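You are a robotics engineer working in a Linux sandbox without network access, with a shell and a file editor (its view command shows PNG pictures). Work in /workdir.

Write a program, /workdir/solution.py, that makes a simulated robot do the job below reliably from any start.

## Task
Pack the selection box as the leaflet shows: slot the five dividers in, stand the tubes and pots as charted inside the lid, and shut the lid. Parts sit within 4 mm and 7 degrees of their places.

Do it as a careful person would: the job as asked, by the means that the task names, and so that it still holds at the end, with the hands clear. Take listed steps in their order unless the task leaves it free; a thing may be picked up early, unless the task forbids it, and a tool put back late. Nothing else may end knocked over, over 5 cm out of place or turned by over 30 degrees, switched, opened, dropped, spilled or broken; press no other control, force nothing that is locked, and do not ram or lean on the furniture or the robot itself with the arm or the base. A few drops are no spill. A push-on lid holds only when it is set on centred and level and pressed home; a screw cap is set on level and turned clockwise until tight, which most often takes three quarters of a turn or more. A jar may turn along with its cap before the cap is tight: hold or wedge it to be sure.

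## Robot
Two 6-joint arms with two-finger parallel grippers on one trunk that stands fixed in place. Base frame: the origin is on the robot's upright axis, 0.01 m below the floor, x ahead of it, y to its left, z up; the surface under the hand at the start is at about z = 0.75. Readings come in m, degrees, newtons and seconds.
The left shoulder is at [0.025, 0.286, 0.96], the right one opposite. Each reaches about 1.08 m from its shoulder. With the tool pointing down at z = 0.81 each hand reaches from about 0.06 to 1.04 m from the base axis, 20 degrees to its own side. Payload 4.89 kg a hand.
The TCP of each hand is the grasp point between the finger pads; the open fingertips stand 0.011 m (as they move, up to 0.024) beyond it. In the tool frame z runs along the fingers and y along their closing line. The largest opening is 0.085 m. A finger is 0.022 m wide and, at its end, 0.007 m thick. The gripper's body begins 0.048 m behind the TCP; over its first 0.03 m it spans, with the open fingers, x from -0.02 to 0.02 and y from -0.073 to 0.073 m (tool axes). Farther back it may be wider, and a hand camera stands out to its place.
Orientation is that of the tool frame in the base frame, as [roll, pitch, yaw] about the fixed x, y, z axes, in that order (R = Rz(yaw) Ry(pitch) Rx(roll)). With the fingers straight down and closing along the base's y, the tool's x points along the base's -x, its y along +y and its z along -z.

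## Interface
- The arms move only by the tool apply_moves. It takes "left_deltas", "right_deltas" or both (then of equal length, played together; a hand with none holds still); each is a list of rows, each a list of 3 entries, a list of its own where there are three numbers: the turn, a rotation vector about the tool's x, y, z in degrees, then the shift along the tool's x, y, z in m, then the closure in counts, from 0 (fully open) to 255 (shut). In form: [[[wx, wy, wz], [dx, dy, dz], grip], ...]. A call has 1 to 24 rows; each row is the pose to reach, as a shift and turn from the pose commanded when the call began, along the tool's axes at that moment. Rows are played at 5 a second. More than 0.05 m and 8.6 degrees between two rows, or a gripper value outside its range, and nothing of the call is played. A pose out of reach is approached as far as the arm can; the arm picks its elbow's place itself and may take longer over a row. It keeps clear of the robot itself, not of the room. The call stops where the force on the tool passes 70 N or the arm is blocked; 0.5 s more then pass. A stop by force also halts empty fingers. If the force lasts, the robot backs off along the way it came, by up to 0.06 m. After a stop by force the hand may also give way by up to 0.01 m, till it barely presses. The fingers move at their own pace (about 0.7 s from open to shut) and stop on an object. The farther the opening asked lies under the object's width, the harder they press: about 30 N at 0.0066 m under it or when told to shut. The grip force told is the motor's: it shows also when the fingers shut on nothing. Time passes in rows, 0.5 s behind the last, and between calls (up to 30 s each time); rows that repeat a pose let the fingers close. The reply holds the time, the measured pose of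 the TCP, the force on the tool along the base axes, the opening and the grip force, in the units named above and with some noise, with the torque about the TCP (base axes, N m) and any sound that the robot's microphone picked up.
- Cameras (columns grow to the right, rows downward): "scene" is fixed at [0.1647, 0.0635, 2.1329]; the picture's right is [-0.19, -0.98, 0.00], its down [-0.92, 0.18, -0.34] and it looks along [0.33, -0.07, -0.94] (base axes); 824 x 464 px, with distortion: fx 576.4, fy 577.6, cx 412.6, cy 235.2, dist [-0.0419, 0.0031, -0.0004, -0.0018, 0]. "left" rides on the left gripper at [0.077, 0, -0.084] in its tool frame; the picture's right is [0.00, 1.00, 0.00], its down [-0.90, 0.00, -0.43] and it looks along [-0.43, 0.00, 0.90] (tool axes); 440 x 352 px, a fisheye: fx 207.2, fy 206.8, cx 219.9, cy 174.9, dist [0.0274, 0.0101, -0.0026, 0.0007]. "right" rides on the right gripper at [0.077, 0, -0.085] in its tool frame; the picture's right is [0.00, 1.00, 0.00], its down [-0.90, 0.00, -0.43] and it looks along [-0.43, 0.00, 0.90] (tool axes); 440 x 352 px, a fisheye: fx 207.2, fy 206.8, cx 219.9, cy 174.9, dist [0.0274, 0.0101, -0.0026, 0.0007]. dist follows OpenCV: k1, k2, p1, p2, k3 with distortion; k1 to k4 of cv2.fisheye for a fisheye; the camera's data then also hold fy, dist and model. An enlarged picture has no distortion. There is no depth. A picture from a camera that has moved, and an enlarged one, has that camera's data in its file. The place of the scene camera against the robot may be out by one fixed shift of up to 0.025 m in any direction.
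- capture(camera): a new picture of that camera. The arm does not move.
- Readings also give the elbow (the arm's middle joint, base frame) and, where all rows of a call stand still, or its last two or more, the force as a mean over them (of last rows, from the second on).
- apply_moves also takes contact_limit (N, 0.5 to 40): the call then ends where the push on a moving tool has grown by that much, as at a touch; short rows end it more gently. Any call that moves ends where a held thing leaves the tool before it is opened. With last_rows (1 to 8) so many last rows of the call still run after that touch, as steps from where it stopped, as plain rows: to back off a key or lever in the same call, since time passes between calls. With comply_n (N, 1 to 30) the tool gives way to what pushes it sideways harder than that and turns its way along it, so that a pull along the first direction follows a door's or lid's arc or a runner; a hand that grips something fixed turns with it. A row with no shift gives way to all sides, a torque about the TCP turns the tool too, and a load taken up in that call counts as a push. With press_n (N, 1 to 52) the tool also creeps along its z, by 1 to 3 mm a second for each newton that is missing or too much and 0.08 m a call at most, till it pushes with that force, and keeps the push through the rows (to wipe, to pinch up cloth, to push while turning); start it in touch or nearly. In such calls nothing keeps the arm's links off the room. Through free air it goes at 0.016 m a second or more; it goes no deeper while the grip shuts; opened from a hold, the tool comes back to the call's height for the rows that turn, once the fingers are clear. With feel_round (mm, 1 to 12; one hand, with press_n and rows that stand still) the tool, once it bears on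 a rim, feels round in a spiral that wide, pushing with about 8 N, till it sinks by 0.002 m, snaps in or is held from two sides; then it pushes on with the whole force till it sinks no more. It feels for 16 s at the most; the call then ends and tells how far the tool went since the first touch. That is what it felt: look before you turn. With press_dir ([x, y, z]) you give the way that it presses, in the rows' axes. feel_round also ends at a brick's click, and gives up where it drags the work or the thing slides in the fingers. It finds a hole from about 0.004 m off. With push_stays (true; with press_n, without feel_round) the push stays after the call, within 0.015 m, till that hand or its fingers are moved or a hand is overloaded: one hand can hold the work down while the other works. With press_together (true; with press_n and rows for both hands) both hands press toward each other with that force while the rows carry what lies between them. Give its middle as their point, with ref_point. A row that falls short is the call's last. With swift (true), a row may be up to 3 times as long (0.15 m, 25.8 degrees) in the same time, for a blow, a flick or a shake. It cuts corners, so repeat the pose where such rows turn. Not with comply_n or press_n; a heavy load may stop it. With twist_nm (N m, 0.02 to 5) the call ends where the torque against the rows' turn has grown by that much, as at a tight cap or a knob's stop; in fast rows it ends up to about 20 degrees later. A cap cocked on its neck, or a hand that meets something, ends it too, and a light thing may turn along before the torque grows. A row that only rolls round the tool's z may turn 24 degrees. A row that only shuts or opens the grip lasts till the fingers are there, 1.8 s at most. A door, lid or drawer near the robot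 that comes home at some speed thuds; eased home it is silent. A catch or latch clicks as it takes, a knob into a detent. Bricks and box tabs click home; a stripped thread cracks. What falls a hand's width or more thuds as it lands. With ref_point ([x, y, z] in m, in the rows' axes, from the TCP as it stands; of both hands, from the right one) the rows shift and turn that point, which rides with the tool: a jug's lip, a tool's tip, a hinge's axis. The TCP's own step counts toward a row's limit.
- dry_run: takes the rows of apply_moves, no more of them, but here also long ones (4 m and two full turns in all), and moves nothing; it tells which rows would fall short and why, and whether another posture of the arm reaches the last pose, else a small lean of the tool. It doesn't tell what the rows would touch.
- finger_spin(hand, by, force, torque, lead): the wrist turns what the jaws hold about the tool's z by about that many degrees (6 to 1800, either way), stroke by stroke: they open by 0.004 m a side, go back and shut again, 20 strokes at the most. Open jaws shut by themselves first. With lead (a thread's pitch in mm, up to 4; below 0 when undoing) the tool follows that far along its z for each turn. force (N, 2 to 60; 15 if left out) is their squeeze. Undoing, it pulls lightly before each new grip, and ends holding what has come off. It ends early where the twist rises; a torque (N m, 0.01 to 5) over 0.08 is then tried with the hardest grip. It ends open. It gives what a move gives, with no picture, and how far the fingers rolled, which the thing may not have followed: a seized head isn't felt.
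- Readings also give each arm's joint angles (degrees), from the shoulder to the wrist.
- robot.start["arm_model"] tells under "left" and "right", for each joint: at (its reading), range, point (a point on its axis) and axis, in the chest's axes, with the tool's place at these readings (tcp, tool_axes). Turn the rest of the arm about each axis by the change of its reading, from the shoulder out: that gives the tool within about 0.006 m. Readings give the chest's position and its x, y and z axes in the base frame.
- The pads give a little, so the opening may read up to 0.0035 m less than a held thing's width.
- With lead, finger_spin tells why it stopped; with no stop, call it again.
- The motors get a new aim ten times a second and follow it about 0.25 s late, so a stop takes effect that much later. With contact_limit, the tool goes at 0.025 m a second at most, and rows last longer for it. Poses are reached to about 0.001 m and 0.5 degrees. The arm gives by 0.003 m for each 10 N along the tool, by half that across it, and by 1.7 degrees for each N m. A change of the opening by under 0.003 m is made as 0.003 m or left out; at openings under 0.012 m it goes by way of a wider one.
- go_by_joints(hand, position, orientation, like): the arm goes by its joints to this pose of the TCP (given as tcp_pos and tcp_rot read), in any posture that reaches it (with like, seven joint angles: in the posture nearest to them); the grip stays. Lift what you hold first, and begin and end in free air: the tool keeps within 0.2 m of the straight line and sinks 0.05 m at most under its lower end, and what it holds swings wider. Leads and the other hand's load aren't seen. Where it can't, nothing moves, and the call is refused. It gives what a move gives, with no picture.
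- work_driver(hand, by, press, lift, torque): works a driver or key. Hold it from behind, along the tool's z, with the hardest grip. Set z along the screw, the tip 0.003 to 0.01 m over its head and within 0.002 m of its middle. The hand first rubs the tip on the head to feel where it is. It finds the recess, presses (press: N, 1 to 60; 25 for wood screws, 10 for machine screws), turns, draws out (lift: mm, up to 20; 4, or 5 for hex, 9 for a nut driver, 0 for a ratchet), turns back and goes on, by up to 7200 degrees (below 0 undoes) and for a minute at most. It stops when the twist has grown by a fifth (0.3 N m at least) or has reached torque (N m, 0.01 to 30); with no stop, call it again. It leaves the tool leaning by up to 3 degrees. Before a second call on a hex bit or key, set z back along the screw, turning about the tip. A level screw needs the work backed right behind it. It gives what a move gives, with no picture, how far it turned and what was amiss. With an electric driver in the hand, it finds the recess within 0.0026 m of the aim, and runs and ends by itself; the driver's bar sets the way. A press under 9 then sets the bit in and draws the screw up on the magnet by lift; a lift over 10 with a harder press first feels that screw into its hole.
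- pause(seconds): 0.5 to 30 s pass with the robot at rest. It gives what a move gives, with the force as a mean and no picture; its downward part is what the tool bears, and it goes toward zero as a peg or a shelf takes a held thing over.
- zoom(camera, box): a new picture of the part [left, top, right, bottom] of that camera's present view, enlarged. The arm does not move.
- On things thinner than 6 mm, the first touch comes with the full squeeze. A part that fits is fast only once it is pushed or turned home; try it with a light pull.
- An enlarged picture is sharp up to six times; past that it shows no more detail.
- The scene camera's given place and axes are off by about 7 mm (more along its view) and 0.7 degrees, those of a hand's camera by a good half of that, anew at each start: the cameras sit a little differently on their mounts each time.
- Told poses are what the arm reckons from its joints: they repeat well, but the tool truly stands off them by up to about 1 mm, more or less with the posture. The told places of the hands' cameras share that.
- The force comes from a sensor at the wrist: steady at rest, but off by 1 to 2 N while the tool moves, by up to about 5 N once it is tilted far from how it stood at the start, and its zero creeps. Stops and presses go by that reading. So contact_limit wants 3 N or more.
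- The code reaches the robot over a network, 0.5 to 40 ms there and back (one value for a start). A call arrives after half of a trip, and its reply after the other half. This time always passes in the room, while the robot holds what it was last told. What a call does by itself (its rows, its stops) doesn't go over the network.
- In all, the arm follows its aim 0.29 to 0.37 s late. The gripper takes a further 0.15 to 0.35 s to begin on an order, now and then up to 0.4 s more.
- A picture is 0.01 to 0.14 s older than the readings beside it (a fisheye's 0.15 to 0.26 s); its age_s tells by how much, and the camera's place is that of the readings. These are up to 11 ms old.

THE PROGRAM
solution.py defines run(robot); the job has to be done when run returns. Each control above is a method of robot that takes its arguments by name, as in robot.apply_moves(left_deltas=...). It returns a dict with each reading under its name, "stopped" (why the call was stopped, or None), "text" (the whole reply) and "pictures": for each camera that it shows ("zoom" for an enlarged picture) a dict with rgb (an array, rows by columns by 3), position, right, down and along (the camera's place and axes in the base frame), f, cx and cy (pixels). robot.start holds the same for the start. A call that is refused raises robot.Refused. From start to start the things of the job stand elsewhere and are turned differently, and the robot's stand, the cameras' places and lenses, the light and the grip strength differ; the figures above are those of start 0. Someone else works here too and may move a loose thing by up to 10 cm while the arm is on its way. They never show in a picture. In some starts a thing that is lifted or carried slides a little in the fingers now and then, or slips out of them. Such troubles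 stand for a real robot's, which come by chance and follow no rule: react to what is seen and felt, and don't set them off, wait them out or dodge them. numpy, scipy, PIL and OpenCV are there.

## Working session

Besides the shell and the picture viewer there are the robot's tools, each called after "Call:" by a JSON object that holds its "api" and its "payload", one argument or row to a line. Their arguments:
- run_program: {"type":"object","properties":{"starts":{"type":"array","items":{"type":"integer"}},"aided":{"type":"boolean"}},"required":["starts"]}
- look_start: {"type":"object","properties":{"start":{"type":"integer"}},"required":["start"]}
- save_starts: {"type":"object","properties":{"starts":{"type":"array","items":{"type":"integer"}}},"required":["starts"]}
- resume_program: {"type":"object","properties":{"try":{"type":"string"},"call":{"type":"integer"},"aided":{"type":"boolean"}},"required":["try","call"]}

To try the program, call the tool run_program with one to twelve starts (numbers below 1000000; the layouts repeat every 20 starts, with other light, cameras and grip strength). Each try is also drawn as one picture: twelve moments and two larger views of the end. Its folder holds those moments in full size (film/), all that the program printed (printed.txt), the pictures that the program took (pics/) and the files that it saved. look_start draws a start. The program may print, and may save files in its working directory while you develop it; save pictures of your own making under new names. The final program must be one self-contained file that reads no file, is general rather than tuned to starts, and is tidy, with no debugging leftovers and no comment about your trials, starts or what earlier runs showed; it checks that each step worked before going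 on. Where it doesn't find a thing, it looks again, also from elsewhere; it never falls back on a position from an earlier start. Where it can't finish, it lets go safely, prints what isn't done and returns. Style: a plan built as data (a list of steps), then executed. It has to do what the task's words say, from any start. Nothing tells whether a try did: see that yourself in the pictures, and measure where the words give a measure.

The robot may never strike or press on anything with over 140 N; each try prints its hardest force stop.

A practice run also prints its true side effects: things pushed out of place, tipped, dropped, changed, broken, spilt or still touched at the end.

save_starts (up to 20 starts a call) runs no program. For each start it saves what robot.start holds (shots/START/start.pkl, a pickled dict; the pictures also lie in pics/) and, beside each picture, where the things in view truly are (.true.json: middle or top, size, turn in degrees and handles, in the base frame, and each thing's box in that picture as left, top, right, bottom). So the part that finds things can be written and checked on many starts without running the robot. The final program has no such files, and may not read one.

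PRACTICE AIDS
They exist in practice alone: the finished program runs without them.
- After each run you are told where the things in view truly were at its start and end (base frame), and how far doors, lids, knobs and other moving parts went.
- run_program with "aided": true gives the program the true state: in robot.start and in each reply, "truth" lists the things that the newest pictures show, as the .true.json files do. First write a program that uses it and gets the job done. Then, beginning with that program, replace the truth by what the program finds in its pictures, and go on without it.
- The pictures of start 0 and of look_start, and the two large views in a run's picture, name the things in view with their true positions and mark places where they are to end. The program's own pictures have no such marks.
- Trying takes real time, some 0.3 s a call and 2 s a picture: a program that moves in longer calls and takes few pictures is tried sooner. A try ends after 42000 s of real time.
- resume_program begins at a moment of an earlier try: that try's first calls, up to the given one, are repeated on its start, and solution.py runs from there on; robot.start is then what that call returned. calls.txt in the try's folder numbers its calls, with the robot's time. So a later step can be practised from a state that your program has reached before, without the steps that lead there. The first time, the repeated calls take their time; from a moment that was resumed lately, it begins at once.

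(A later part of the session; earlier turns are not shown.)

```bash
cd /workdir && wc -l src/* && cat src/10_geometry.py src/20_vision.py
```

```text
  170 src/10_geometry.py
  320 src/20_vision.py
  186 src/30_arm.py
  175 src/40_parts.py
  177 src/50_bench.py
  242 src/60_survey.py
  550 src/70_pack.py
 1820 total
"""Packs the selection box: dividers in, tubes and pots as charted, lid shut.

Lengths are in metres and angles in degrees. Poses are 4 x 4 matrices in the base frame.
"""
import itertools
import math
from dataclasses import dataclass, replace
from typing import Callable

import cv2
import numpy as np
from scipy.optimize import least_squares
from scipy.spatial.distance import cdist
from scipy.spatial.transform import Rotation

# The box's frame: origin under its middle, x along it, y toward the hinge.
BOX_X, BOX_Y, BOX_TOP, BOX_FLOOR, WALL = 0.1188, 0.0486, 0.0316, 0.004, 0.0028
PITCH, RIB = 0.0468, 0.005
LID_DEPTH, LID_OPEN = 0.0215, 112.5
# A divider's frame: origin in the middle of its lower edge, x along it, z up.
LONG_HALF, SHORT_HALF, DIVIDER_HEIGHT, CARD = 0.1153, 0.0451, 0.028, 0.0027
# The holder's frame: origin under its middle, y toward the long divider.
HOLDER_HALF, HOLDER_TOP, HOLDER_BLOCKS = 0.0798, 0.0076, (0.06, 0.028, 0.028, 0.028, 0.028)
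LONG_SEAT, SHORT_SEAT_Y, SHORT_SEATS_X = 0.0615, -0.0304, (-0.0612, -0.0204, 0.0204, 0.0612)
# The leaflet's frame: origin in the middle of its foot, x toward its back.
LEAFLET_HALF, LEAFLET_LENGTH, LEAFLET_LEAN = 0.212, 0.307, 29.0
# The arms.
SHOULDER, UPPER_ARM, FOREARM = (0.06, 0.42, 0.96), 0.425, 0.392
WRIST_ASIDE, WRIST_LINK, TOOL_LENGTH, LINK_RADIUS = 0.134, 0.1, 0.242, 0.052
MAX_SPAN, MAX_ROLL, FULL_OPEN = 0.8125, 172.0, 0.085
NOMINAL_TABLE = 0.745
WORK_X, WORK_Y = (0.3, 1.25), (-0.65, 0.75)
UP = np.array([0.0, 0.0, 1.0])


class Trouble(Exception):
    """A step did not go as it should."""


# ---------------------------------------------------------------- geometry

def frame(rotation=np.eye(3), origin=(0, 0, 0)):
    pose = np.eye(4)
    pose[:3, :3], pose[:3, 3] = rotation, origin
    return pose


def shift(x=0.0, y=0.0, z=0.0):
    return frame(origin=(x, y, z))


def turn(axis, degrees):
    i, j = {"x": (1, 2), "y": (2, 0), "z": (0, 1)}[axis]
    c, s = math.cos(math.radians(degrees)), math.sin(math.radians(degrees))
    pose = np.eye(4)
    pose[i, i], pose[i, j], pose[j, i], pose[j, j] = c, -s, s, c
    return pose


def nudge(six):
    """The pose of a shift and a rotation vector."""
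    return frame(cv2.Rodrigues(np.radians(six[3:]))[0], six[:3])


def inverse(pose):
    return frame(pose[:3, :3].T, -pose[:3, :3].T @ pose[:3, 3])


def apply(pose, points):
    return np.asarray(points, float) @ pose[:3, :3].T + pose[:3, 3]


def norm(vectors):
    return np.linalg.norm(vectors, axis=-1)


def unit(vectors):
    return vectors / np.maximum(norm(vectors), 1e-12)[..., None]


def wrap(degrees):
    return (degrees + 180) % 360 - 180


def yaw_of(pose):
    return math.degrees(math.atan2(pose[1, 0], pose[0, 0]))


def distance(a, b):
    return float(norm(a[:3, 3] - b[:3, 3]))


def angle(a, b):
    return math.degrees(math.acos(np.clip((np.sum(a[:3, :3] * b[:3, :3]) - 1) / 2, -1, 1)))


def slope(vector):
    """The angle between a unit vector and straight up."""
    return math.degrees(math.acos(np.clip(vector[2], -1, 1)))


def pointing(heading, tilt=0.0):
    """Fingers down, the camera looking toward the heading; a tilt swings the fingers that way."""
    return turn("z", heading) @ turn("y", 180 - tilt)


def lattice(xs, ys, zs):
    return np.array(list(itertools.product(xs, ys, zs)), float)


def circle(radius, z, count=48):
    t = np.linspace(0, 2 * math.pi, count, endpoint=False)
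    return np.c_[radius * np.cos(t), radius * np.sin(t), np.full(count, z)]


def balls(points, radius):
    return np.c_[points, np.full(len(points), radius)]


def moved_balls(pose, some):
    return np.c_[apply(pose, some[:, :3]), some[:, 3]]


class Solid:
    """A cuboid between two corners, its upright edges rounded: an obstacle to hands and sight."""

    def __init__(self, pose, low, high, rounding=0.0):
        low, high = np.array(low, float), np.array(high, float)
        self.to_local = inverse(pose @ shift(*(low + high) / 2))
        self.half, self.rounding = abs(high - low) / 2, rounding

    def gap(self, points):
        q = abs(apply(self.to_local, points)) - self.half
        x, y, z = q[..., 0] + self.rounding, q[..., 1] + self.rounding, q[..., 2]
        side = np.hypot(np.maximum(x, 0), np.maximum(y, 0)) + np.minimum(np.maximum(x, y), 0)
        side -= self.rounding
        return np.hypot(np.maximum(side, 0), np.maximum(z, 0)) + np.minimum(np.maximum(side, z), 0)

    def entry(self, eye, rays):
        """How far along each unit ray from the eye the solid begins (inf where the ray misses)."""
        start, rays = apply(self.to_local, eye), rays @ self.to_local[:3, :3].T + 1e-9
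        a, b = (-self.half - 0.001 - start) / rays, (self.half + 0.001 - start) / rays
        enter, leave = np.minimum(a, b).max(-1), np.maximum(a, b).min(-1)
        return np.where((enter < leave) & (leave > 0), enter, np.inf)

    def hides(self, eye, points):
        return self.entry(eye, unit(points - eye)) < norm(points - eye) - 0.004


class Cluster:
    """An obstacle made of balls."""

    def __init__(self, some):
        self.balls = some

    def gap(self, points):
        gaps = cdist(points.reshape(-1, 3), self.balls[:, :3]) - self.balls[:, 3]
        return gaps.min(1).reshape(points.shape[:-1])


def least_gaps(poses, body, solids):
    """For each pose of a body of balls, its least gap to the solids."""
    poses = np.asarray(poses)
    centres = body[:, :3] @ np.swapaxes(poses[..., :3, :3], -1, -2) + poses[..., None, :3, 3]
    reach = (norm(body[:, :3]) + body[:, 3]).max() + 0.05
    gaps = np.full(poses.shape[:-2], 0.05)
    for solid in solids:
        near = solid.gap(poses[..., :3, 3]) < reach
        gaps[near] = np.minimum(gaps[near], (solid.gap(centres[near]) - body[:, 3]).min(-1))
    return gaps


# ---------------------------------------------------------------- vision

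def tint(hue, spread, least, most=1.0):
    """A test for colours near a hue whose saturation lies between two bounds."""
    def test(rgb):
        h, s, v = np.moveaxis(cv2.cvtColor(rgb.astype(np.float32), cv2.COLOR_RGB2HSV), -1, 0)
        return (abs(wrap(h - hue)) <= spread) & (s >= least) & (s <= most) & (v > 18)
    return test


def is_pale(rgb):
    return tint(0, 180, 0.0, 0.3)(rgb) & (rgb[..., 1] > 45)


is_plum = tint(323, 24, 0.2)
is_wood = tint(31, 13, 0.34, 0.8)
is_card = tint(43, 20, 0.085, 0.34)
is_mint = tint(135, 35, 0.08, 0.4)
IS_COLOUR = {"red": tint(0, 12, 0.36), "orange": tint(24, 12, 0.45), "yellow": tint(50, 12, 0.45),
             "green": tint(112, 22, 0.33), "purple": tint(274, 22, 0.3)}


@dataclass
class Shape:
    """A convex body that passes colour tests. Between the heights 'blank' it shows no clean edge."""
    corners: np.ndarray
    tests: tuple
    blank: tuple = (0.0, 0.0)


class View:
    """A white-balanced picture with its camera's pose and the balls of the hand in front of it."""

    def __init__(self, picture, gains, mount=np.eye(4), screen=np.zeros((0, 4))):
        self.rgb = (picture["rgb"] * gains).astype(np.float32)
        self.smooth = cv2.GaussianBlur(self.rgb, (0, 0), 0.7)
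        axes = np.c_[picture["right"], picture["down"], picture["along"]]
        self.pose = frame(Rotation.from_matrix(axes).as_matrix(), picture["position"]) @ mount
        self.screen = screen
        self.focal = np.array([picture["f"], picture.get("fy", picture["f"])])
        self.centre = np.array([picture["cx"], picture["cy"]])
        self.model, self.dist = picture.get("model"), picture.get("dist")

    @property
    def eye(self):
        return self.pose[:3, 3]

    def whiten(self, points):
        """Rebalances the colours so that the points are grey; returns the gains used."""
        grey = self.colours(points)[0] + 1
        gains = np.median(grey.mean(1, keepdims=True) / grey, axis=0)
        self.rgb, self.smooth = self.rgb * gains, self.smooth * gains
        return gains

    def rays(self):
        """The unit ray through each pixel of an enlarged picture."""
        rows, columns = np.indices(self.rgb.shape[:2])
        flat = (np.stack([columns, rows], -1) - self.centre) / self.focal
        return unit(np.dstack([flat, np.ones(rows.shape)])) @ self.pose[:3, :3].T

    def pixels(self, local):
        """Where points given in the camera's frame fall in the picture."""
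        if self.model == "fisheye":
            t = np.arctan2(norm(local[..., :2]), local[..., 2])
            bent = t * np.polyval([*self.dist[::-1], 1], t * t)
            return unit(local[..., :2]) * bent[..., None] * self.focal + self.centre
        flat = local[..., :2] / np.maximum(local[..., 2:], 1e-3)
        if self.model == "radial":
            flat = flat * (1 + self.dist[0] * np.minimum(norm(flat), 1.5) ** 2)[..., None]
        return flat * self.focal + self.centre

    def project(self, points):
        return self.pixels(apply(inverse(self.pose), points))

    def frames(self, points):
        uv = self.project(points)
        return ((uv > 4) & (uv < np.array(self.rgb.shape[1::-1]) - 5)).all(-1)

    def sees(self, points, solids=()):
        points = np.asarray(points, float)
        seen = self.frames(points)
        for solid in solids:
            seen &= ~solid.hides(self.eye, points)
        rays, centres = points - self.eye, self.screen[:, :3] - self.eye
        along = np.clip(unit(rays) @ centres.T, 0, norm(rays)[:, None])
        off = norm(centres) ** 2 - 2 * along * (unit(rays) @ centres.T) + along ** 2
        return seen & (off > (self.screen[:, 3] + 0.0015) ** 2).all(1)

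    def at(self, uv, image=None):
        uv = np.clip(uv, -1e4, 1e4).astype(np.float32)
        return cv2.remap(self.smooth if image is None else image, uv[..., 0], uv[..., 1],
                         cv2.INTER_LINEAR)

    def colours(self, points):
        """The colours at a grid of points (a plain list counts as one row)."""
        uv = self.project(points)
        return self.at(uv if uv.ndim == 3 else uv[None])

    def edges(self, uv, normals, tests, reach):
        """How far along each normal the colour last passes one of the tests, and where it does so."""
        steps = np.arange(-reach - 6.0, reach + 7)
        line = uv[:, None] + steps[:, None] * normals[:, None]
        aside = (normals[:, ::-1] * [1, -1])[:, None]
        sharp, soft = (sum(self.at(line + k * aside, image) for k in (-1.5, 0, 1.5)) / 3
                       for image in (self.rgb, self.smooth))
        behind, ranks = np.array([[1, 1, 1, 0, 0, 0, 0, 0, 0]]) / 3, []
        for member in (test(soft).astype(np.float32) for test in tests):
            other = (1 - member) * (soft.max(-1) > 10)
            ends = np.minimum(cv2.filter2D(member, -1, behind), cv2.filter2D(other, -1, behind[:, ::-1]))
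            beyond = np.clip(np.cumsum(member[:, ::-1], 1)[:, ::-1] - 2, 0, 2)
            ranks.append((ends > 0.9) + 0.1 * (cv2.filter2D(member, -1, np.array([[1.0, 0, -1]])) - beyond))
        rank = np.max([rank - 0.15 * k for k, rank in enumerate(ranks)], 0) - 0.1 * abs(steps) / reach
        rows, best = np.arange(len(uv)), rank[:, 6:-6].argmax(1) + 6
        change = norm(np.diff(sharp, axis=1) * [0.55, 0.75, 0.35])
        near = best[:, None] + np.arange(-2, 2)
        peak = near[rows, change[rows[:, None], near].argmax(1)]
        a, b, c = (np.log(change[rows, peak + k] + 2) for k in (-1, 0, 1))
        fine = np.clip(0.5 * (a - c) / np.minimum(a - 2 * b + c, -1e-3), -1, 1)
        return steps[peak] + 0.5 + fine, rank[rows, best] > 0.5

    def outline(self, pose, shape, solids):
        """Visible points of a shape's outline (in its own frame), their pixels and normals."""
        local = apply(inverse(self.pose) @ pose, shape.corners)
        flat = local[:, :2] / np.maximum(local[:, 2:], 1e-3)
        hull = cv2.convexHull((flat * 1000).astype(np.float32), returnPoints=False)[:, 0]
        ring = shape.corners[np.r_[hull, hull[0]]]
        lengths = norm(np.diff(flat[np.r_[hull, hull[0]]], axis=0))
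        run = np.r_[0, np.cumsum(np.maximum(lengths, np.minimum(8 * lengths, lengths.mean() / 2)))]
        marks = (np.arange(160) + 0.5) * run[-1] / 160
        points, ahead = (np.array([np.interp(marks + d, run, axis) for axis in ring.T]).T
                         for d in (0, 1e-5))
        seen = self.sees(apply(pose, points), solids)
        seen &= (points[:, 2] <= shape.blank[0]) | (points[:, 2] >= shape.blank[1])
        uv = self.project(apply(pose, points))
        normals = unit(self.project(apply(pose, ahead)) - uv)[:, ::-1] * [1, -1]
        return points[seen], uv[seen], normals[seen]


def white_gains(rgb):
    """Gains that turn the grey bench and walls neutral."""
    pixels = cv2.blur(rgb, (5, 5)).astype(np.float32)
    gains = np.ones(3)
    for most in (0.2, 0.1):
        grey = pixels[tint(0, 180, 0, most)(pixels * gains) & (pixels[..., 1] > 75)]
        if len(grey):
            gains = np.median(grey.mean(1, keepdims=True) / grey, axis=0)
    return gains


@dataclass
class Fit:
    pose: np.ndarray
    share: float        # the part of the visible outline on which the picture has an edge
    count: int          # the number of such points
    remount: np.ndarray


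def fit_outline(views, shapes, pose, freedom, reach, solids=(), about=None, mount_freedom=(0,) * 6):
    """Moves a model, and the camera's mount if that is free, till its outline meets the edges.

    freedom is the expected error along and round the axes of the frame 'about', or else the model's
    own (0 where fixed), and reach is how far off the edges are sought.
    """
    about = pose if about is None else about
    spread = np.r_[freedom, mount_freedom].astype(float)
    free = np.flatnonzero(spread)
    cameras = {view: view.pose for view in views}

    def unpack(x):
        full = np.zeros(12)
        full[free] = x * spread[free]
        return about @ nudge(full[:6]) @ inverse(about) @ pose, nudge(full[6:])

    def misses(x):
        placed, mounted = unpack(x)
        return np.concatenate([
            ((view.pixels(apply(inverse(cameras[view] @ mounted) @ placed, points)) - uv) * normals).sum(1)
            for view, points, uv, normals in found])

    x = np.zeros(len(free))
    for part_of_reach in (1, 0.5, 0.15, 0):
        placed, mounted = unpack(x)
        found, sought = [], 0
        for view, shape in itertools.product(views, shapes):
            view.pose = cameras[view] @ mounted
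            points, uv, normals = view.outline(placed, shape, solids)
            if len(points):
                scale = view.focal[0] / distance(view.pose, placed)
                offsets, ok = view.edges(uv, normals, shape.tests, int(part_of_reach * reach * scale) + 3)
                found.append((view, points[ok], (uv + offsets[:, None] * normals)[ok], normals[ok]))
                sought += len(points)
        if sum(len(entry[1]) for entry in found) < 12:
            return Fit(pose, 0.0, 0, np.eye(4))
        soft = 0.6 + 0.2 * part_of_reach * reach * scale

        def costs(x):
            miss = misses(x) / soft
            return np.r_[0.5 * np.sign(miss) * np.sqrt(np.log1p(miss ** 2)), x]
        x = least_squares(costs, x, max_nfev=25).x
    good = int((abs(misses(x)) < max(1.2, 0.0005 * scale)).sum())
    placed, mounted = unpack(x)
    return Fit(placed, good / sought, good, mounted)


class Silhouette:
    """Where a view matches a part's colour, but for the known solids that may look alike."""

    def __init__(self, view, match, table, solids, alike):
        self.view, rays = view, view.rays()
        self.range = np.min([solid.entry(view.eye, rays) for solid in solids], 0)
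        known = np.isfinite(np.min([solid.entry(view.eye, rays) for solid in alike], 0))
        self.scale = view.focal[0] / (view.eye[2] - table)
        hand = np.zeros(known.shape, np.uint8)
        for *centre, radius in view.screen[apply(inverse(view.pose), view.screen[:, :3])[:, 2] > 0.03]:
            size = 1.3 * radius * view.focal[0] / norm(centre - view.eye)
            cv2.circle(hand, view.project(centre).astype(int).tolist(), int(size), 1, -1)
        match = match.astype(np.uint8)
        solidly = cv2.morphologyEx(match, cv2.MORPH_CLOSE, np.ones((7, 7)))
        too_big = cv2.dilate(cv2.erode(solidly, self.disc(0.05)), self.disc(0.07))
        self.mask = match * (1 - too_big) * (1 - cv2.dilate(known.astype(np.uint8), self.disc(0.002)))
        self.votes = (self.mask - (1.0 - match) * (1 - hand)).astype(np.float32)

    def disc(self, width):
        return cv2.getStructuringElement(cv2.MORPH_ELLIPSE, (int(width * self.scale) | 1,) * 2)

    def patches(self, height, least):
        """The middles, taken to be at that height, of the patches larger than 'least'."""
        merged = cv2.morphologyEx(cv2.medianBlur(self.mask, 3), cv2.MORPH_CLOSE, self.disc(0.014))
        _, _, sizes, middles = cv2.connectedComponentsWithStats(merged)
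        columns, rows = middles[1:][sizes[1:, cv2.CC_STAT_AREA] > least * self.scale ** 2].astype(int).T
        rays = self.view.rays()[rows, columns]
        return self.view.eye + rays * (height - self.view.eye[2]) / rays[:, 2:]

    def support(self, poses, skin, blur):
        """For each pose of a skin, the area that it shows on the colour less that off it."""
        turned = np.swapaxes(poses[:, :3, :3], 1, 2)
        points = skin[:, :3] @ turned + poses[:, None, :3, 3]
        facing = np.maximum((skin[:, 3:] @ turned * unit(self.view.eye - points)).sum(-1), 0)
        uv = self.view.project(points)
        shown = norm(points - self.view.eye) < self.view.at(uv, np.minimum(self.range, 9)) + 0.006
        votes = self.view.at(uv, cv2.GaussianBlur(self.votes, (0, 0), blur * self.scale))
        return (facing * shown * votes).sum(1)


def match_silhouettes(silhouettes, skin, guesses, floor):
    """Breeds guessed poses of a skin till one fills the silhouettes; returns it with its support.

    A skin's rows are points of the coloured surface with their normals, as long as their areas.
    """
    chance, middle = np.random.default_rng(0), skin[:, :3].mean(0)
    poses = guesses[:, None]
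    for size, families in zip(np.geomspace(0.006, 0.0004, 24), np.geomspace(60, 3, 24).astype(int)):
        flat = poses.reshape(-1, 4, 4)
        sunk = np.maximum(floor - (skin[:, :3] @ flat[:, 2, :3].T + flat[:, 2, 3]).min(0), 0)
        support = sum(one.support(flat, skin, size / 3 + 0.0004) for one in silhouettes) - 0.1 * sunk
        support = support.reshape(poses.shape[:2])
        order = np.argsort(-support.max(1))[:families]
        best = poses[order, support[order].argmax(1)]
        steps = chance.normal(size=(families, 24, 6)) * size * (chance.random((families, 24, 6)) < 0.5)
        steps[:, 0] = 0
        levers = np.hypot(*(np.roll(np.ptp(skin[:, :3], axis=0), k) for k in (1, 2))) / 2
        changes = np.tile(np.eye(4), (families, 24, 1, 1))
        turns = Rotation.from_rotvec((steps[..., 3:] / levers).reshape(-1, 3)).as_matrix()
        changes[..., :3, :3], changes[..., :3, 3] = turns.reshape(families, 24, 3, 3), steps[..., :3]
        poses = best[:, None] @ shift(*middle) @ changes @ shift(*-middle)
    return best[0], float(support.max()) / len(silhouettes)


def bench_grid(z, step, xs=WORK_X, ys=WORK_Y):
    x, y = np.meshgrid(np.arange(*xs, step), np.arange(*ys, step))
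    return np.stack([x, y, np.full_like(x, z)], -1)


def spot(views, pattern, table, yaws):
    """The pose on the bench at which a pattern of colour patches matches best, and its score.

    A pattern lists (colour test, height, patches), each patch as (x0, x1, y0, y1, weight).
    """
    step, size = 0.004, 60
    maps = []
    for test, height, _ in pattern:
        grid = bench_grid(table + height, step)
        colours = [view.colours(grid) for view in views]
        hits = [test(c) for c in colours]
        looks = sum((hit | (c.max(-1) > 60)).astype(np.float32) for hit, c in zip(hits, colours))
        maps.append(sum(hit.astype(np.float32) for hit in hits) / np.maximum(looks, 1))
    around = bench_grid(0, 1, (-size, size + 1), (-size, size + 1)) * step
    best = (-np.inf, None)
    for yaw in yaws:
        x, y, _ = np.moveaxis(apply(turn("z", -yaw), around), -1, 0)
        score = 0
        for image, (_, _, patches) in zip(maps, pattern):
            masks = [((x >= x0) & (x <= x1) & (y >= y0) & (y <= y1), w) for x0, x1, y0, y1, w in patches]
            kernel = sum(w * mask / mask.sum() for mask, w in masks)
            score = score + cv2.filter2D(image, -1, kernel, borderType=cv2.BORDER_CONSTANT)
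        if score.max() > best[0]:
            x, y, _ = grid[np.unravel_index(score.argmax(), score.shape)]
            best = (float(score.max()), shift(x, y, table) @ turn("z", yaw))
    return best[1], best[0]


def island(half_x, half_y, border):
    """Patches that score 1 for a rectangle of a colour with none of it around."""
    ratio = half_x * half_y / ((half_x + border) * (half_y + border) - half_x * half_y)
    return [(-half_x, half_x, -half_y, half_y, 1 + ratio),
            (-half_x - border, half_x + border, -half_y - border, half_y + border, -1 - ratio)]


BOX_PATTERN = [(is_plum, 0.02, island(BOX_X, BOX_Y, 0.03)),
               (is_mint, 0.118, [(-0.11, 0.11, 0.086, 0.103, 0.3), (-0.11, 0.11, -0.103, -0.086, -0.3)])]
HOLDER_PATTERN = [(is_wood, HOLDER_TOP, island(HOLDER_HALF, HOLDER_HALF, 0.025))]
LEAFLET_PATTERN = [
    (is_mint, 0.064, [(0.026, 0.044, y - 0.036, y + 0.036, 0.2) for y in (0.051, -0.051, -0.153)]
     + [(x, x + 0.012, -0.19, 0.09, -0.3) for x in (-0.016, 0.074)]),
    (is_plum, 0.152, [(0.075, 0.093, y - 0.036, y + 0.036, 0.15) for y in (0.155, 0.051, -0.051, -0.153)]
     + [(0.03, 0.045, -0.19, 0.19, -0.4)])]
BOX_SHAPE = Shape(lattice((-BOX_X, BOX_X), (-BOX_Y, BOX_Y), (0, BOX_TOP)), (is_plum,))
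HOLDER_SHAPE = Shape(lattice(*[(-HOLDER_HALF, HOLDER_HALF)] * 2, (0, HOLDER_TOP - 0.0008)), (is_wood,))
```

```bash
cd /workdir && cat src/30_arm.py src/40_parts.py
```

```text
# ---------------------------------------------------------------- arms

def fingertip(opening):
    """How far the fingertips stand beyond the TCP."""
    return math.sqrt(0.05715 ** 2 - (opening / 2 - 0.005) ** 2) - 0.0332


def hand_balls(opening, camera):
    """The gripper and its camera as balls (x, y, z, radius) in the tool's frame."""
    tip, y = fingertip(opening), opening / 2
    knuckle, elbow = (y + 0.026, tip - 0.051), (0.057 + 0.11 * opening, -0.066 - 0.28 * opening)
    finger = np.vstack([
        balls(lattice((-0.0075, -0.0025, 0.0025, 0.0075), [y + 0.0035],
                      tip - np.array([0.0035, 0.01, 0.017, 0.024, 0.031])), 0.0035),
        balls(lattice((-0.004, 0.004), [y + 0.0082], tip - np.array([0.012, 0.02, 0.028, 0.036])), 0.005),
        balls(lattice((-0.007, 0.007), (y + 0.008, y + 0.017), [tip - 0.047]), 0.0075),
        balls([(x, *p) for x in (-0.006, 0.006) for p in np.linspace(knuckle, elbow, 5)], 0.008),
        balls([(x, *p) for x in (-0.0115, 0.0115)
               for p in np.linspace((y + 0.008, tip - 0.045), (0.013, -0.082), 5)[1:]], 0.0075),
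        balls([(0, 0.012, -0.066), (0, 0.033, -0.085)], 0.015),
        balls([(-0.045, 0.008, -0.098), (-0.045, 0.008, -0.115)], 0.012)])
    return np.vstack([finger, finger * [1, -1, 1, 1], balls(circle(0.028, -0.114, 10), 0.011),
                      balls(lattice([0], [0], (-0.145, -0.175, -0.205)), 0.042),
                      balls([camera + (0.005, 0, -0.019)], 0.022)])


def grip_counts(opening):
    widths, counts = (0, 0.0185, 0.0312, 0.0484, 0.0653, FULL_OPEN), (255, 200, 160, 110, 60, 0)
    return int(round(np.interp(opening, widths, counts)))


class Arm:
    """One arm with its gripper and camera."""

    def __init__(self, robot, name):
        self.robot, self.name, self.side = robot, name, 1 if name == "left" else -1
        self.shoulder = np.array(SHOULDER) * (1, self.side, 1)
        self.reading = robot.start
        self.aim, self.opening = self.pose, FULL_OPEN
        self.load, self.grasp = None, None      # the part in the fingers, and how it is held
        picture = robot.start["pictures"][name]
        self.gains, self.mount = white_gains(picture["rgb"]), np.eye(4)
        self.lens = View(picture, self.gains)
        self.told_camera = inverse(self.pose) @ self.lens.pose

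    @property
    def pose(self):
        rotation = Rotation.from_euler("xyz", self.reading[self.name + "_tcp_rot"], degrees=True)
        return frame(rotation.as_matrix(), self.reading[self.name + "_tcp_pos"])

    @property
    def width(self):
        return self.reading[self.name + "_gripper_width"]

    @property
    def load_pose(self):
        return self.pose @ inverse(self.grasp.tool)

    @property
    def camera(self):
        return self.told_camera @ self.mount

    def body(self, opening=None):
        """The balls of the hand as it is now with its load, or of the empty hand at an opening."""
        hand = hand_balls(min(self.width, FULL_OPEN) if opening is None else opening, self.camera[:3, 3])
        if opening is None and self.load:
            return np.vstack([moved_balls(inverse(self.grasp.tool), self.load.balls), hand])
        return hand

    def posture(self, poses):
        """For each tool pose: the shoulder-to-wrist span (inf out of reach), the hand's heading
        counted on through the wrist's roll, and the balls of the wrist and forearm."""
        poses = np.asarray(poses)
        x, z = poses[:, :3, 0], poses[:, :3, 2]
        wrist = poses[:, :3, 3] - TOOL_LENGTH * z - self.shoulder
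        bearing = (np.arctan2(wrist[:, 1], wrist[:, 0])
                   + self.side * np.arcsin(np.minimum(WRIST_ASIDE / norm(wrist[:, :2]), 1)))
        ahead = np.c_[np.cos(bearing), np.sin(bearing), 0 * bearing]
        aside = np.cross(UP, ahead)
        link = unit(np.cross(z, aside))
        knee = wrist - WRIST_LINK * link
        end = knee + self.side * WRIST_ASIDE * aside
        span = norm(end)
        roll = np.degrees(np.arctan2((np.cross(link, x) * z).sum(1), -(link * x).sum(1)))
        along = (span ** 2 + UPPER_ARM ** 2 - FOREARM ** 2) / (2 * span)
        rise = np.sqrt(np.maximum(UPPER_ARM ** 2 - along ** 2, 0))
        elbow = unit(end) * along[:, None] + np.cross(unit(end), aside) * rise[:, None]
        centres = [wrist, wrist - 0.05 * link, knee - 0.008 * link, (knee + end) / 2,
                   end + self.side * 0.01 * aside] + [end + k * (elbow - end) for k in (0.15, 0.3, 0.45, 0.6)]
        ok = ((span < MAX_SPAN) & ((end * ahead).sum(1) > 0.17) & (abs(roll) < MAX_ROLL)
              & (abs((z * aside).sum(1)) < 0.9))
        return np.where(ok, span, np.inf), np.degrees(bearing) + roll, np.stack(centres, 1) + self.shoulder

    def obstacle(self):
        """The hand and forearm as they stand now."""
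        links = balls(self.posture([self.pose])[2][0], LINK_RADIUS)
        return Cluster(np.vstack([moved_balls(self.pose, self.body()), links]))

    def between(self, start, end, parts):
        """Poses on the straight way from start to end, turning the way that the wrist can."""
        swings, headings = [], []
        for pose in (start, end):
            axis = np.cross((0, 0, -1), pose[:3, 2])
            swings.append(unit(axis) * math.degrees(math.atan2(norm(axis), -pose[2, 2])))
            headings.append(yaw_of(nudge(np.r_[0, 0, 0, -swings[-1]]) @ pose) + 180)
        wound = np.diff(self.posture([start, end])[1])[0]
        sweep = wound + wrap(headings[1] - headings[0] - wound)
        first, last = np.r_[start[:3, 3], swings[0]], np.r_[end[:3, 3], swings[1]]
        return [nudge(first + k * (last - first)) @ pointing(headings[0] + k * sweep) for k in parts]

    def leg(self, start, end, stride):
        """The rows from start to end, easing in and out."""
        probe = self.between(start, end, np.linspace(0, 1, 9))
        turning = 8 * max(angle(a, b) for a, b in zip(probe, probe[1:]))
        count = math.ceil(max(distance(start, end) / stride, turning / 8, 0.01))
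        paces = np.convolve(np.ones(count), np.ones(3 if stride > 0.01 else 1))
        return self.between(start, end, np.cumsum(paces) / paces.sum())

    def play(self, poses, **options):
        """Plays poses as rows; returns why it stopped, or None."""
        for chunk in np.array_split(np.array(poses), math.ceil(len(poses) / 21)):
            steps = inverse(self.aim) @ chunk
            turns = Rotation.from_matrix(steps[:, :3, :3]).as_rotvec(degrees=True)
            rows = [[w.tolist(), step[:3, 3].tolist(), grip_counts(self.opening)]
                    for w, step in zip(turns, steps)]
            self.reading = self.robot.apply_moves(**{self.name + "_deltas": rows}, **options)
            stopped = self.reading["stopped"]
            self.aim = self.pose if stopped else chunk[-1]
            if self.load and self.width < self.grasp.width - 0.0015:
                part, self.load = self.load, None
                part.lose(self.pose @ inverse(self.grasp.tool))
                raise Trouble(f"the {part.name} slipped out of the fingers")
            if stopped:
                return stopped
        return None

    def move(self, *goals, stride=0.04):
        """Goes through the goals in free air."""
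        rows = [row for a, b in zip((self.aim,) + goals, goals) for row in self.leg(a, b, stride)]
        stopped = self.play(rows)
        if stopped:
            raise Trouble(stopped)

    def feel(self, goal, limit, stride=0.003):
        """Goes slowly toward the goal; returns whether something stopped the hand."""
        return bool(self.play(self.leg(self.aim, goal, stride), contact_limit=limit))

    def grip(self, opening):
        if opening != self.opening:
            self.opening = opening
            self.play([self.aim] * 2)

    def seize(self, part, grasp):
        """Shuts the fingers on the part; returns whether they hold something of its width."""
        self.grip(max(0.0, grasp.width - grasp.squeeze))
        if self.width > max(0.001, grasp.width - 0.003) and self.width < grasp.width + 0.0025:
            self.load, self.grasp, part.packed = part, replace(grasp, width=self.width), False
        return self.load is part

    def let_go(self):
        self.load = None
        self.grip(self.grasp.release)

    def settle(self):
        """Lets the hand come to rest in free air."""
        self.reading = self.robot.pause(seconds=0.5)
        self.aim = self.pose

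    def picture(self, points=None, of_load=False):
        """A picture from the hand at rest: enlarged to show the points, or else the whole view."""
        self.settle()
        if points is None:
            picture = self.robot.capture(camera=self.name)["pictures"][self.name]
        else:
            local = apply(inverse(self.pose @ self.camera), points)
            flat = np.clip(local[:, :2] / np.maximum(local[:, 2:], 1e-3), -1.0, 1.0)
            middle, half = (flat.min(0) + flat.max(0)) / 2, max(np.ptp(flat, axis=0).max() / 2, 0.18)
            middle = np.clip(middle, half - 1.0, 1.0 - half)
            uv = self.lens.pixels(lattice(*[(m - half, m + half) for m in middle], [1]))
            box = [uv[:2, 0].mean(), uv[::2, 1].mean(), uv[2:, 0].mean(), uv[1::2, 1].mean()]
            reply = self.robot.zoom(camera=self.name, box=[int(round(side)) for side in box])
            picture = reply["pictures"]["zoom"]
        screen = self.body(self.width if of_load else None)
        return View(picture, self.gains, self.mount, moved_balls(self.pose, screen[:-1]))


# ---------------------------------------------------------------- parts

@dataclass
class Grasp:
    tool: np.ndarray        # the tool's pose in the part's frame
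    width: float
    openings: tuple         # to come down with, the roomiest first
    release: float
    cost: float = 0.0
    squeeze: float = 0.008
    graze: float = 0.0      # how early the fingertips may meet what the part lies on


def pinch(x, z, tilt, width):
    """The tool's pose in a part's frame with the fingertips' lowest corner at height z."""
    drop = 0.0075 * abs(math.sin(math.radians(tilt))) + 0.0035 * (1 - math.cos(math.radians(tilt)))
    return shift(x, 0, z + drop) @ pointing(0, tilt) @ shift(z=-fingertip(width))


class Part:
    """Something to be packed. Its pose is None as long as it is not known."""
    pose, last_seen, place, packed, height = None, None, None, False, 0.0

    def lose(self, pose):
        self.pose, self.last_seen, self.packed = None, pose[:3, 3].copy(), False

    @property
    def middle(self):
        return shift(z=self.height / 2)

    def flipped(self, pose):
        return pose @ self.middle @ turn("x", 180) @ inverse(self.middle)


class Divider(Part):
    height, yaws, colour_test = DIVIDER_HEIGHT, (0, 180), staticmethod(is_card)

    def __init__(self, name, half):
        self.name, self.half = name, half
        faces = (-CARD / 2, CARD / 2)
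        corners = np.vstack([lattice((-half, half), faces, (0.004, self.height)),
                             lattice((0.002 - half, half - 0.002), faces, [0])])
        self.shapes = [Shape(corners, (is_pale, is_card))]
        along = np.linspace(0.002 - half, half - 0.002, 15 + int(100 * half))
        self.balls = balls(lattice(along, [0], (0.002, self.height - 0.002)), 0.0015)
        step = 2 * half / len(along)
        self.skin = np.array(
            [(x, y, z, 0, np.sign(y) * step * 0.007, 0) for x in along for y in faces
             for z in (0.0015, 0.009, 0.019, 0.0265)]
            + [(x, 0, z, 0, 0, way * step * CARD) for x in along for z, way in ((0, -1), (self.height, 1))])
        if half == LONG_HALF:
            self.notches = lattice(PITCH * np.arange(-1.5, 2), [0], np.arange(0.018, 0.027, 0.001))
        else:
            self.notches = lattice([0], [0], np.arange(0.002, 0.011, 0.001))

    def solid(self):
        return Solid(self.pose, (-self.half, -CARD / 2, 0), (self.half, CARD / 2, self.height))

    def grasps(self):
        """By its faces from above, beside the notches, best with one end under the camera."""
        offsets = (0, -0.045) if self.half == LONG_HALF else (-0.021, 0.021)
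        return [Grasp(pinch(x, 0.013, tilt, CARD), CARD, (0.022,), 0.013, 30 * abs(self.half + x - 0.07))
                for x in offsets for tilt in (0, 7, -7, 14, -14, 22, -22, 30, -30)]

    def odd_grasps(self):
        """By its faces from any side, or lightly by its long edges: for one that has fallen."""
        end = self.half - 0.015
        offsets = np.linspace(-end, end, 7 if self.half == LONG_HALF else 5)
        faces = [pinch(x, 0.015, tilt, CARD) for x in offsets for tilt in (0, 30, -30, 55, -55)]
        faces += [self.middle @ turn("y", 90) @ pinch(0, end, tilt, CARD) for tilt in (0, 20, -20)]
        edges = [self.middle @ turn("x", 90) @ pinch(x, -0.004, tilt, self.height)
                 for x in offsets for tilt in (0, 20, -20, 40, -40)]
        flips = (np.eye(4), self.flipped(turn("z", 180)))
        return ([Grasp(flip @ tool, CARD, (0.022, 0.013), 0.022) for tool in faces for flip in flips]
                + [Grasp(flip @ tool, self.height, (0.042, 0.035), 0.038, 0.5, 0.0045, 0.0055)
                   for tool in edges for flip in flips])

    def attitudes(self):
        """The ways to leave it on the bench, the better kind first: flat, or about to fall flat."""
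        flat = [shift(z=CARD / 2) @ turn("x", 90) @ inverse(self.middle)]
        leaning = [shift(z=0.0125) @ turn("x", roll) @ inverse(self.middle) for roll in (35, 145)]
        return [[turn("z", yaw) @ pose for yaw in range(0, 360, 45) for pose in flat + leaning]]

    def right_way_up(self, views, pose):
        """How clearly the views show notches where the pose has them."""
        def look(view, aside):
            return view.colours(apply(pose @ shift(aside), self.notches))[0]
        return sum(np.minimum(*(norm(look(view, 0) - look(view, aside)) for aside in (-0.007, 0.007))).mean()
                   * abs(unit(view.eye - pose[:3, 3]) @ pose[:3, 1]) for view in views)


class Sweet(Part):
    """A tube or a pot; its frame's origin is in the middle of its foot."""
    yaws = range(0, 360, 15)

    def __init__(self, kind, colour):
        self.name, self.kind, self.colour_test = f"{colour} {kind}", kind, IS_COLOUR[colour]
        self.radius, self.height = r, h = (0.0145, 0.044) if kind == "tube" else (0.0165, 0.043)
        cap = [circle(r, h - 0.0075), circle(r - 0.0002, h - 0.0005), circle(r - 0.0007, h)]
        tests = (self.colour_test,)
        if kind == "tube":
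            self.shapes = [Shape(np.vstack(cap + [circle(0.0125, 0.004)]), tests, (0, 0.035)),
                           Shape(circle(0.009, h), (is_pale,))]
            bands = [(0.0125, z, 0.0078, 0) for z in (0.007, 0.015, 0.023, 0.031)] + [(0.012, h, 0, 0.0055)]
        else:
            self.shapes = [Shape(np.vstack(cap + [circle(0.0133, 0)]), tests, (0.011, 0.035))]
            bands = [(0.0133 + 0.07 * z, z, 0.006, 0) for z in (0.002, 0.0095, 0.028, 0.033)]
            bands += [(0.0125, h, 0, 0.008), (0.004, h, 0, 0.008), (0.01, 0, 0, -0.009)]
        bands += [(r, h - 0.006, 0.004, 0), (r, h - 0.0015, 0.004, 0)]
        self.skin = np.vstack([np.c_[circle(radius, z, 16), circle(wall, top, 16) * radius * math.pi / 8]
                               for radius, z, wall, top in bands])
        self.balls = np.vstack([balls(circle(r - 0.003, z, 8), 0.003) for z in (0.003, h / 2, h - 0.003)])

    def solid(self):
        r = self.radius
        return Solid(self.pose, (-r, -r, 0), (r, r, self.height), r)

    def grasp(self, tool, width, cost=0.0):
        return Grasp(tool, width, (width + 0.026, width + 0.012, width + 0.006), width + 0.006, cost)

    def grasps(self):
        """By its cap, so that in the box the fingers stay over the dividers."""
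        width = 2 * self.radius
        return [self.grasp(pinch(0.003 * np.sign(tilt), DIVIDER_HEIGHT + 0.003, tilt, width), width)
                for tilt in (0, 8, -8, 16, -16, 24, -24)]

    def odd_grasps(self):
        """Aslant by its cap or its body, or by its ends: for one that lies, or stands far off."""
        def across(z, tilt, width, turned=0):
            axes = shift(z=z) @ turn("x", turned) @ pointing(0, tilt)
            return axes @ shift(z=0.004 - fingertip(width)), width
        body = 0.029 if self.kind == "tube" else 0.031
        return ([self.grasp(*across(0.033, side * tilt, 2 * self.radius))
                 for tilt in (24, 32, 39, 46, 53, 60, 75, 90) for side in (1, -1)]
                + [self.grasp(*across(0.02, side * tilt, body), 1) for tilt in (120, 135, 150) for side in (1, -1)]
                + [self.grasp(*across(self.height / 2, 0, self.height, turned), 1) for turned in (90, -90)])

    def attitudes(self):
        """The ways to leave it on the bench, the better kind first: standing, or lying."""
        lying = shift(z=self.radius) @ turn("y", 90) @ inverse(self.middle)
        return [[np.eye(4)], [turn("z", yaw) @ lying for yaw in range(0, 360, 90)]]

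    def right_way_up(self, views, pose):
        """How well the views show the cap where the pose has it."""
        return fit_outline(views, self.shapes, pose, (0.002,) * 3 + (4, 4, 0), 0.003, about=pose @ self.middle).count


def cap_candidates(view, height):
    """Places at which the view shows something like a cap: (kind, colour, point)."""
    step = 0.0015
    coarse = bench_grid(height, 0.02).reshape(-1, 3)
    shown = coarse[view.frames(coarse)]
    if len(shown) < 2:
        return
    low, high = shown.min(0) - 0.03, shown.max(0) + 0.03
    grid = bench_grid(height, step, (low[0], high[0]), (low[1], high[1]))
    colours = view.colours(grid)
    radii = norm(bench_grid(0, 1, (-17, 18), (-17, 18))) * step

    def fill(mask, inner, outer):
        ring = (radii >= inner) & (radii <= outer)
        return cv2.filter2D(mask.astype(np.float32), -1, ring / ring.sum())

    pale = fill(is_pale(colours), 0, 0.006)
    for colour, test in IS_COLOUR.items():
        mask = test(colours)
        spill = fill(mask, 0.019, 0.025)
        for kind, score, least in (("pot", fill(mask, 0, 0.0145), 0.88),
                                   ("tube", np.minimum(fill(mask, 0.0102, 0.0135), pale), 0.65)):
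            count, labels = cv2.connectedComponents(((score > least) & (spill < 0.5)).astype(np.uint8))
            for label in range(1, count):
                blob = labels == label
                yield kind, colour, grid[blob][(score - spill)[blob].argmax()]
```

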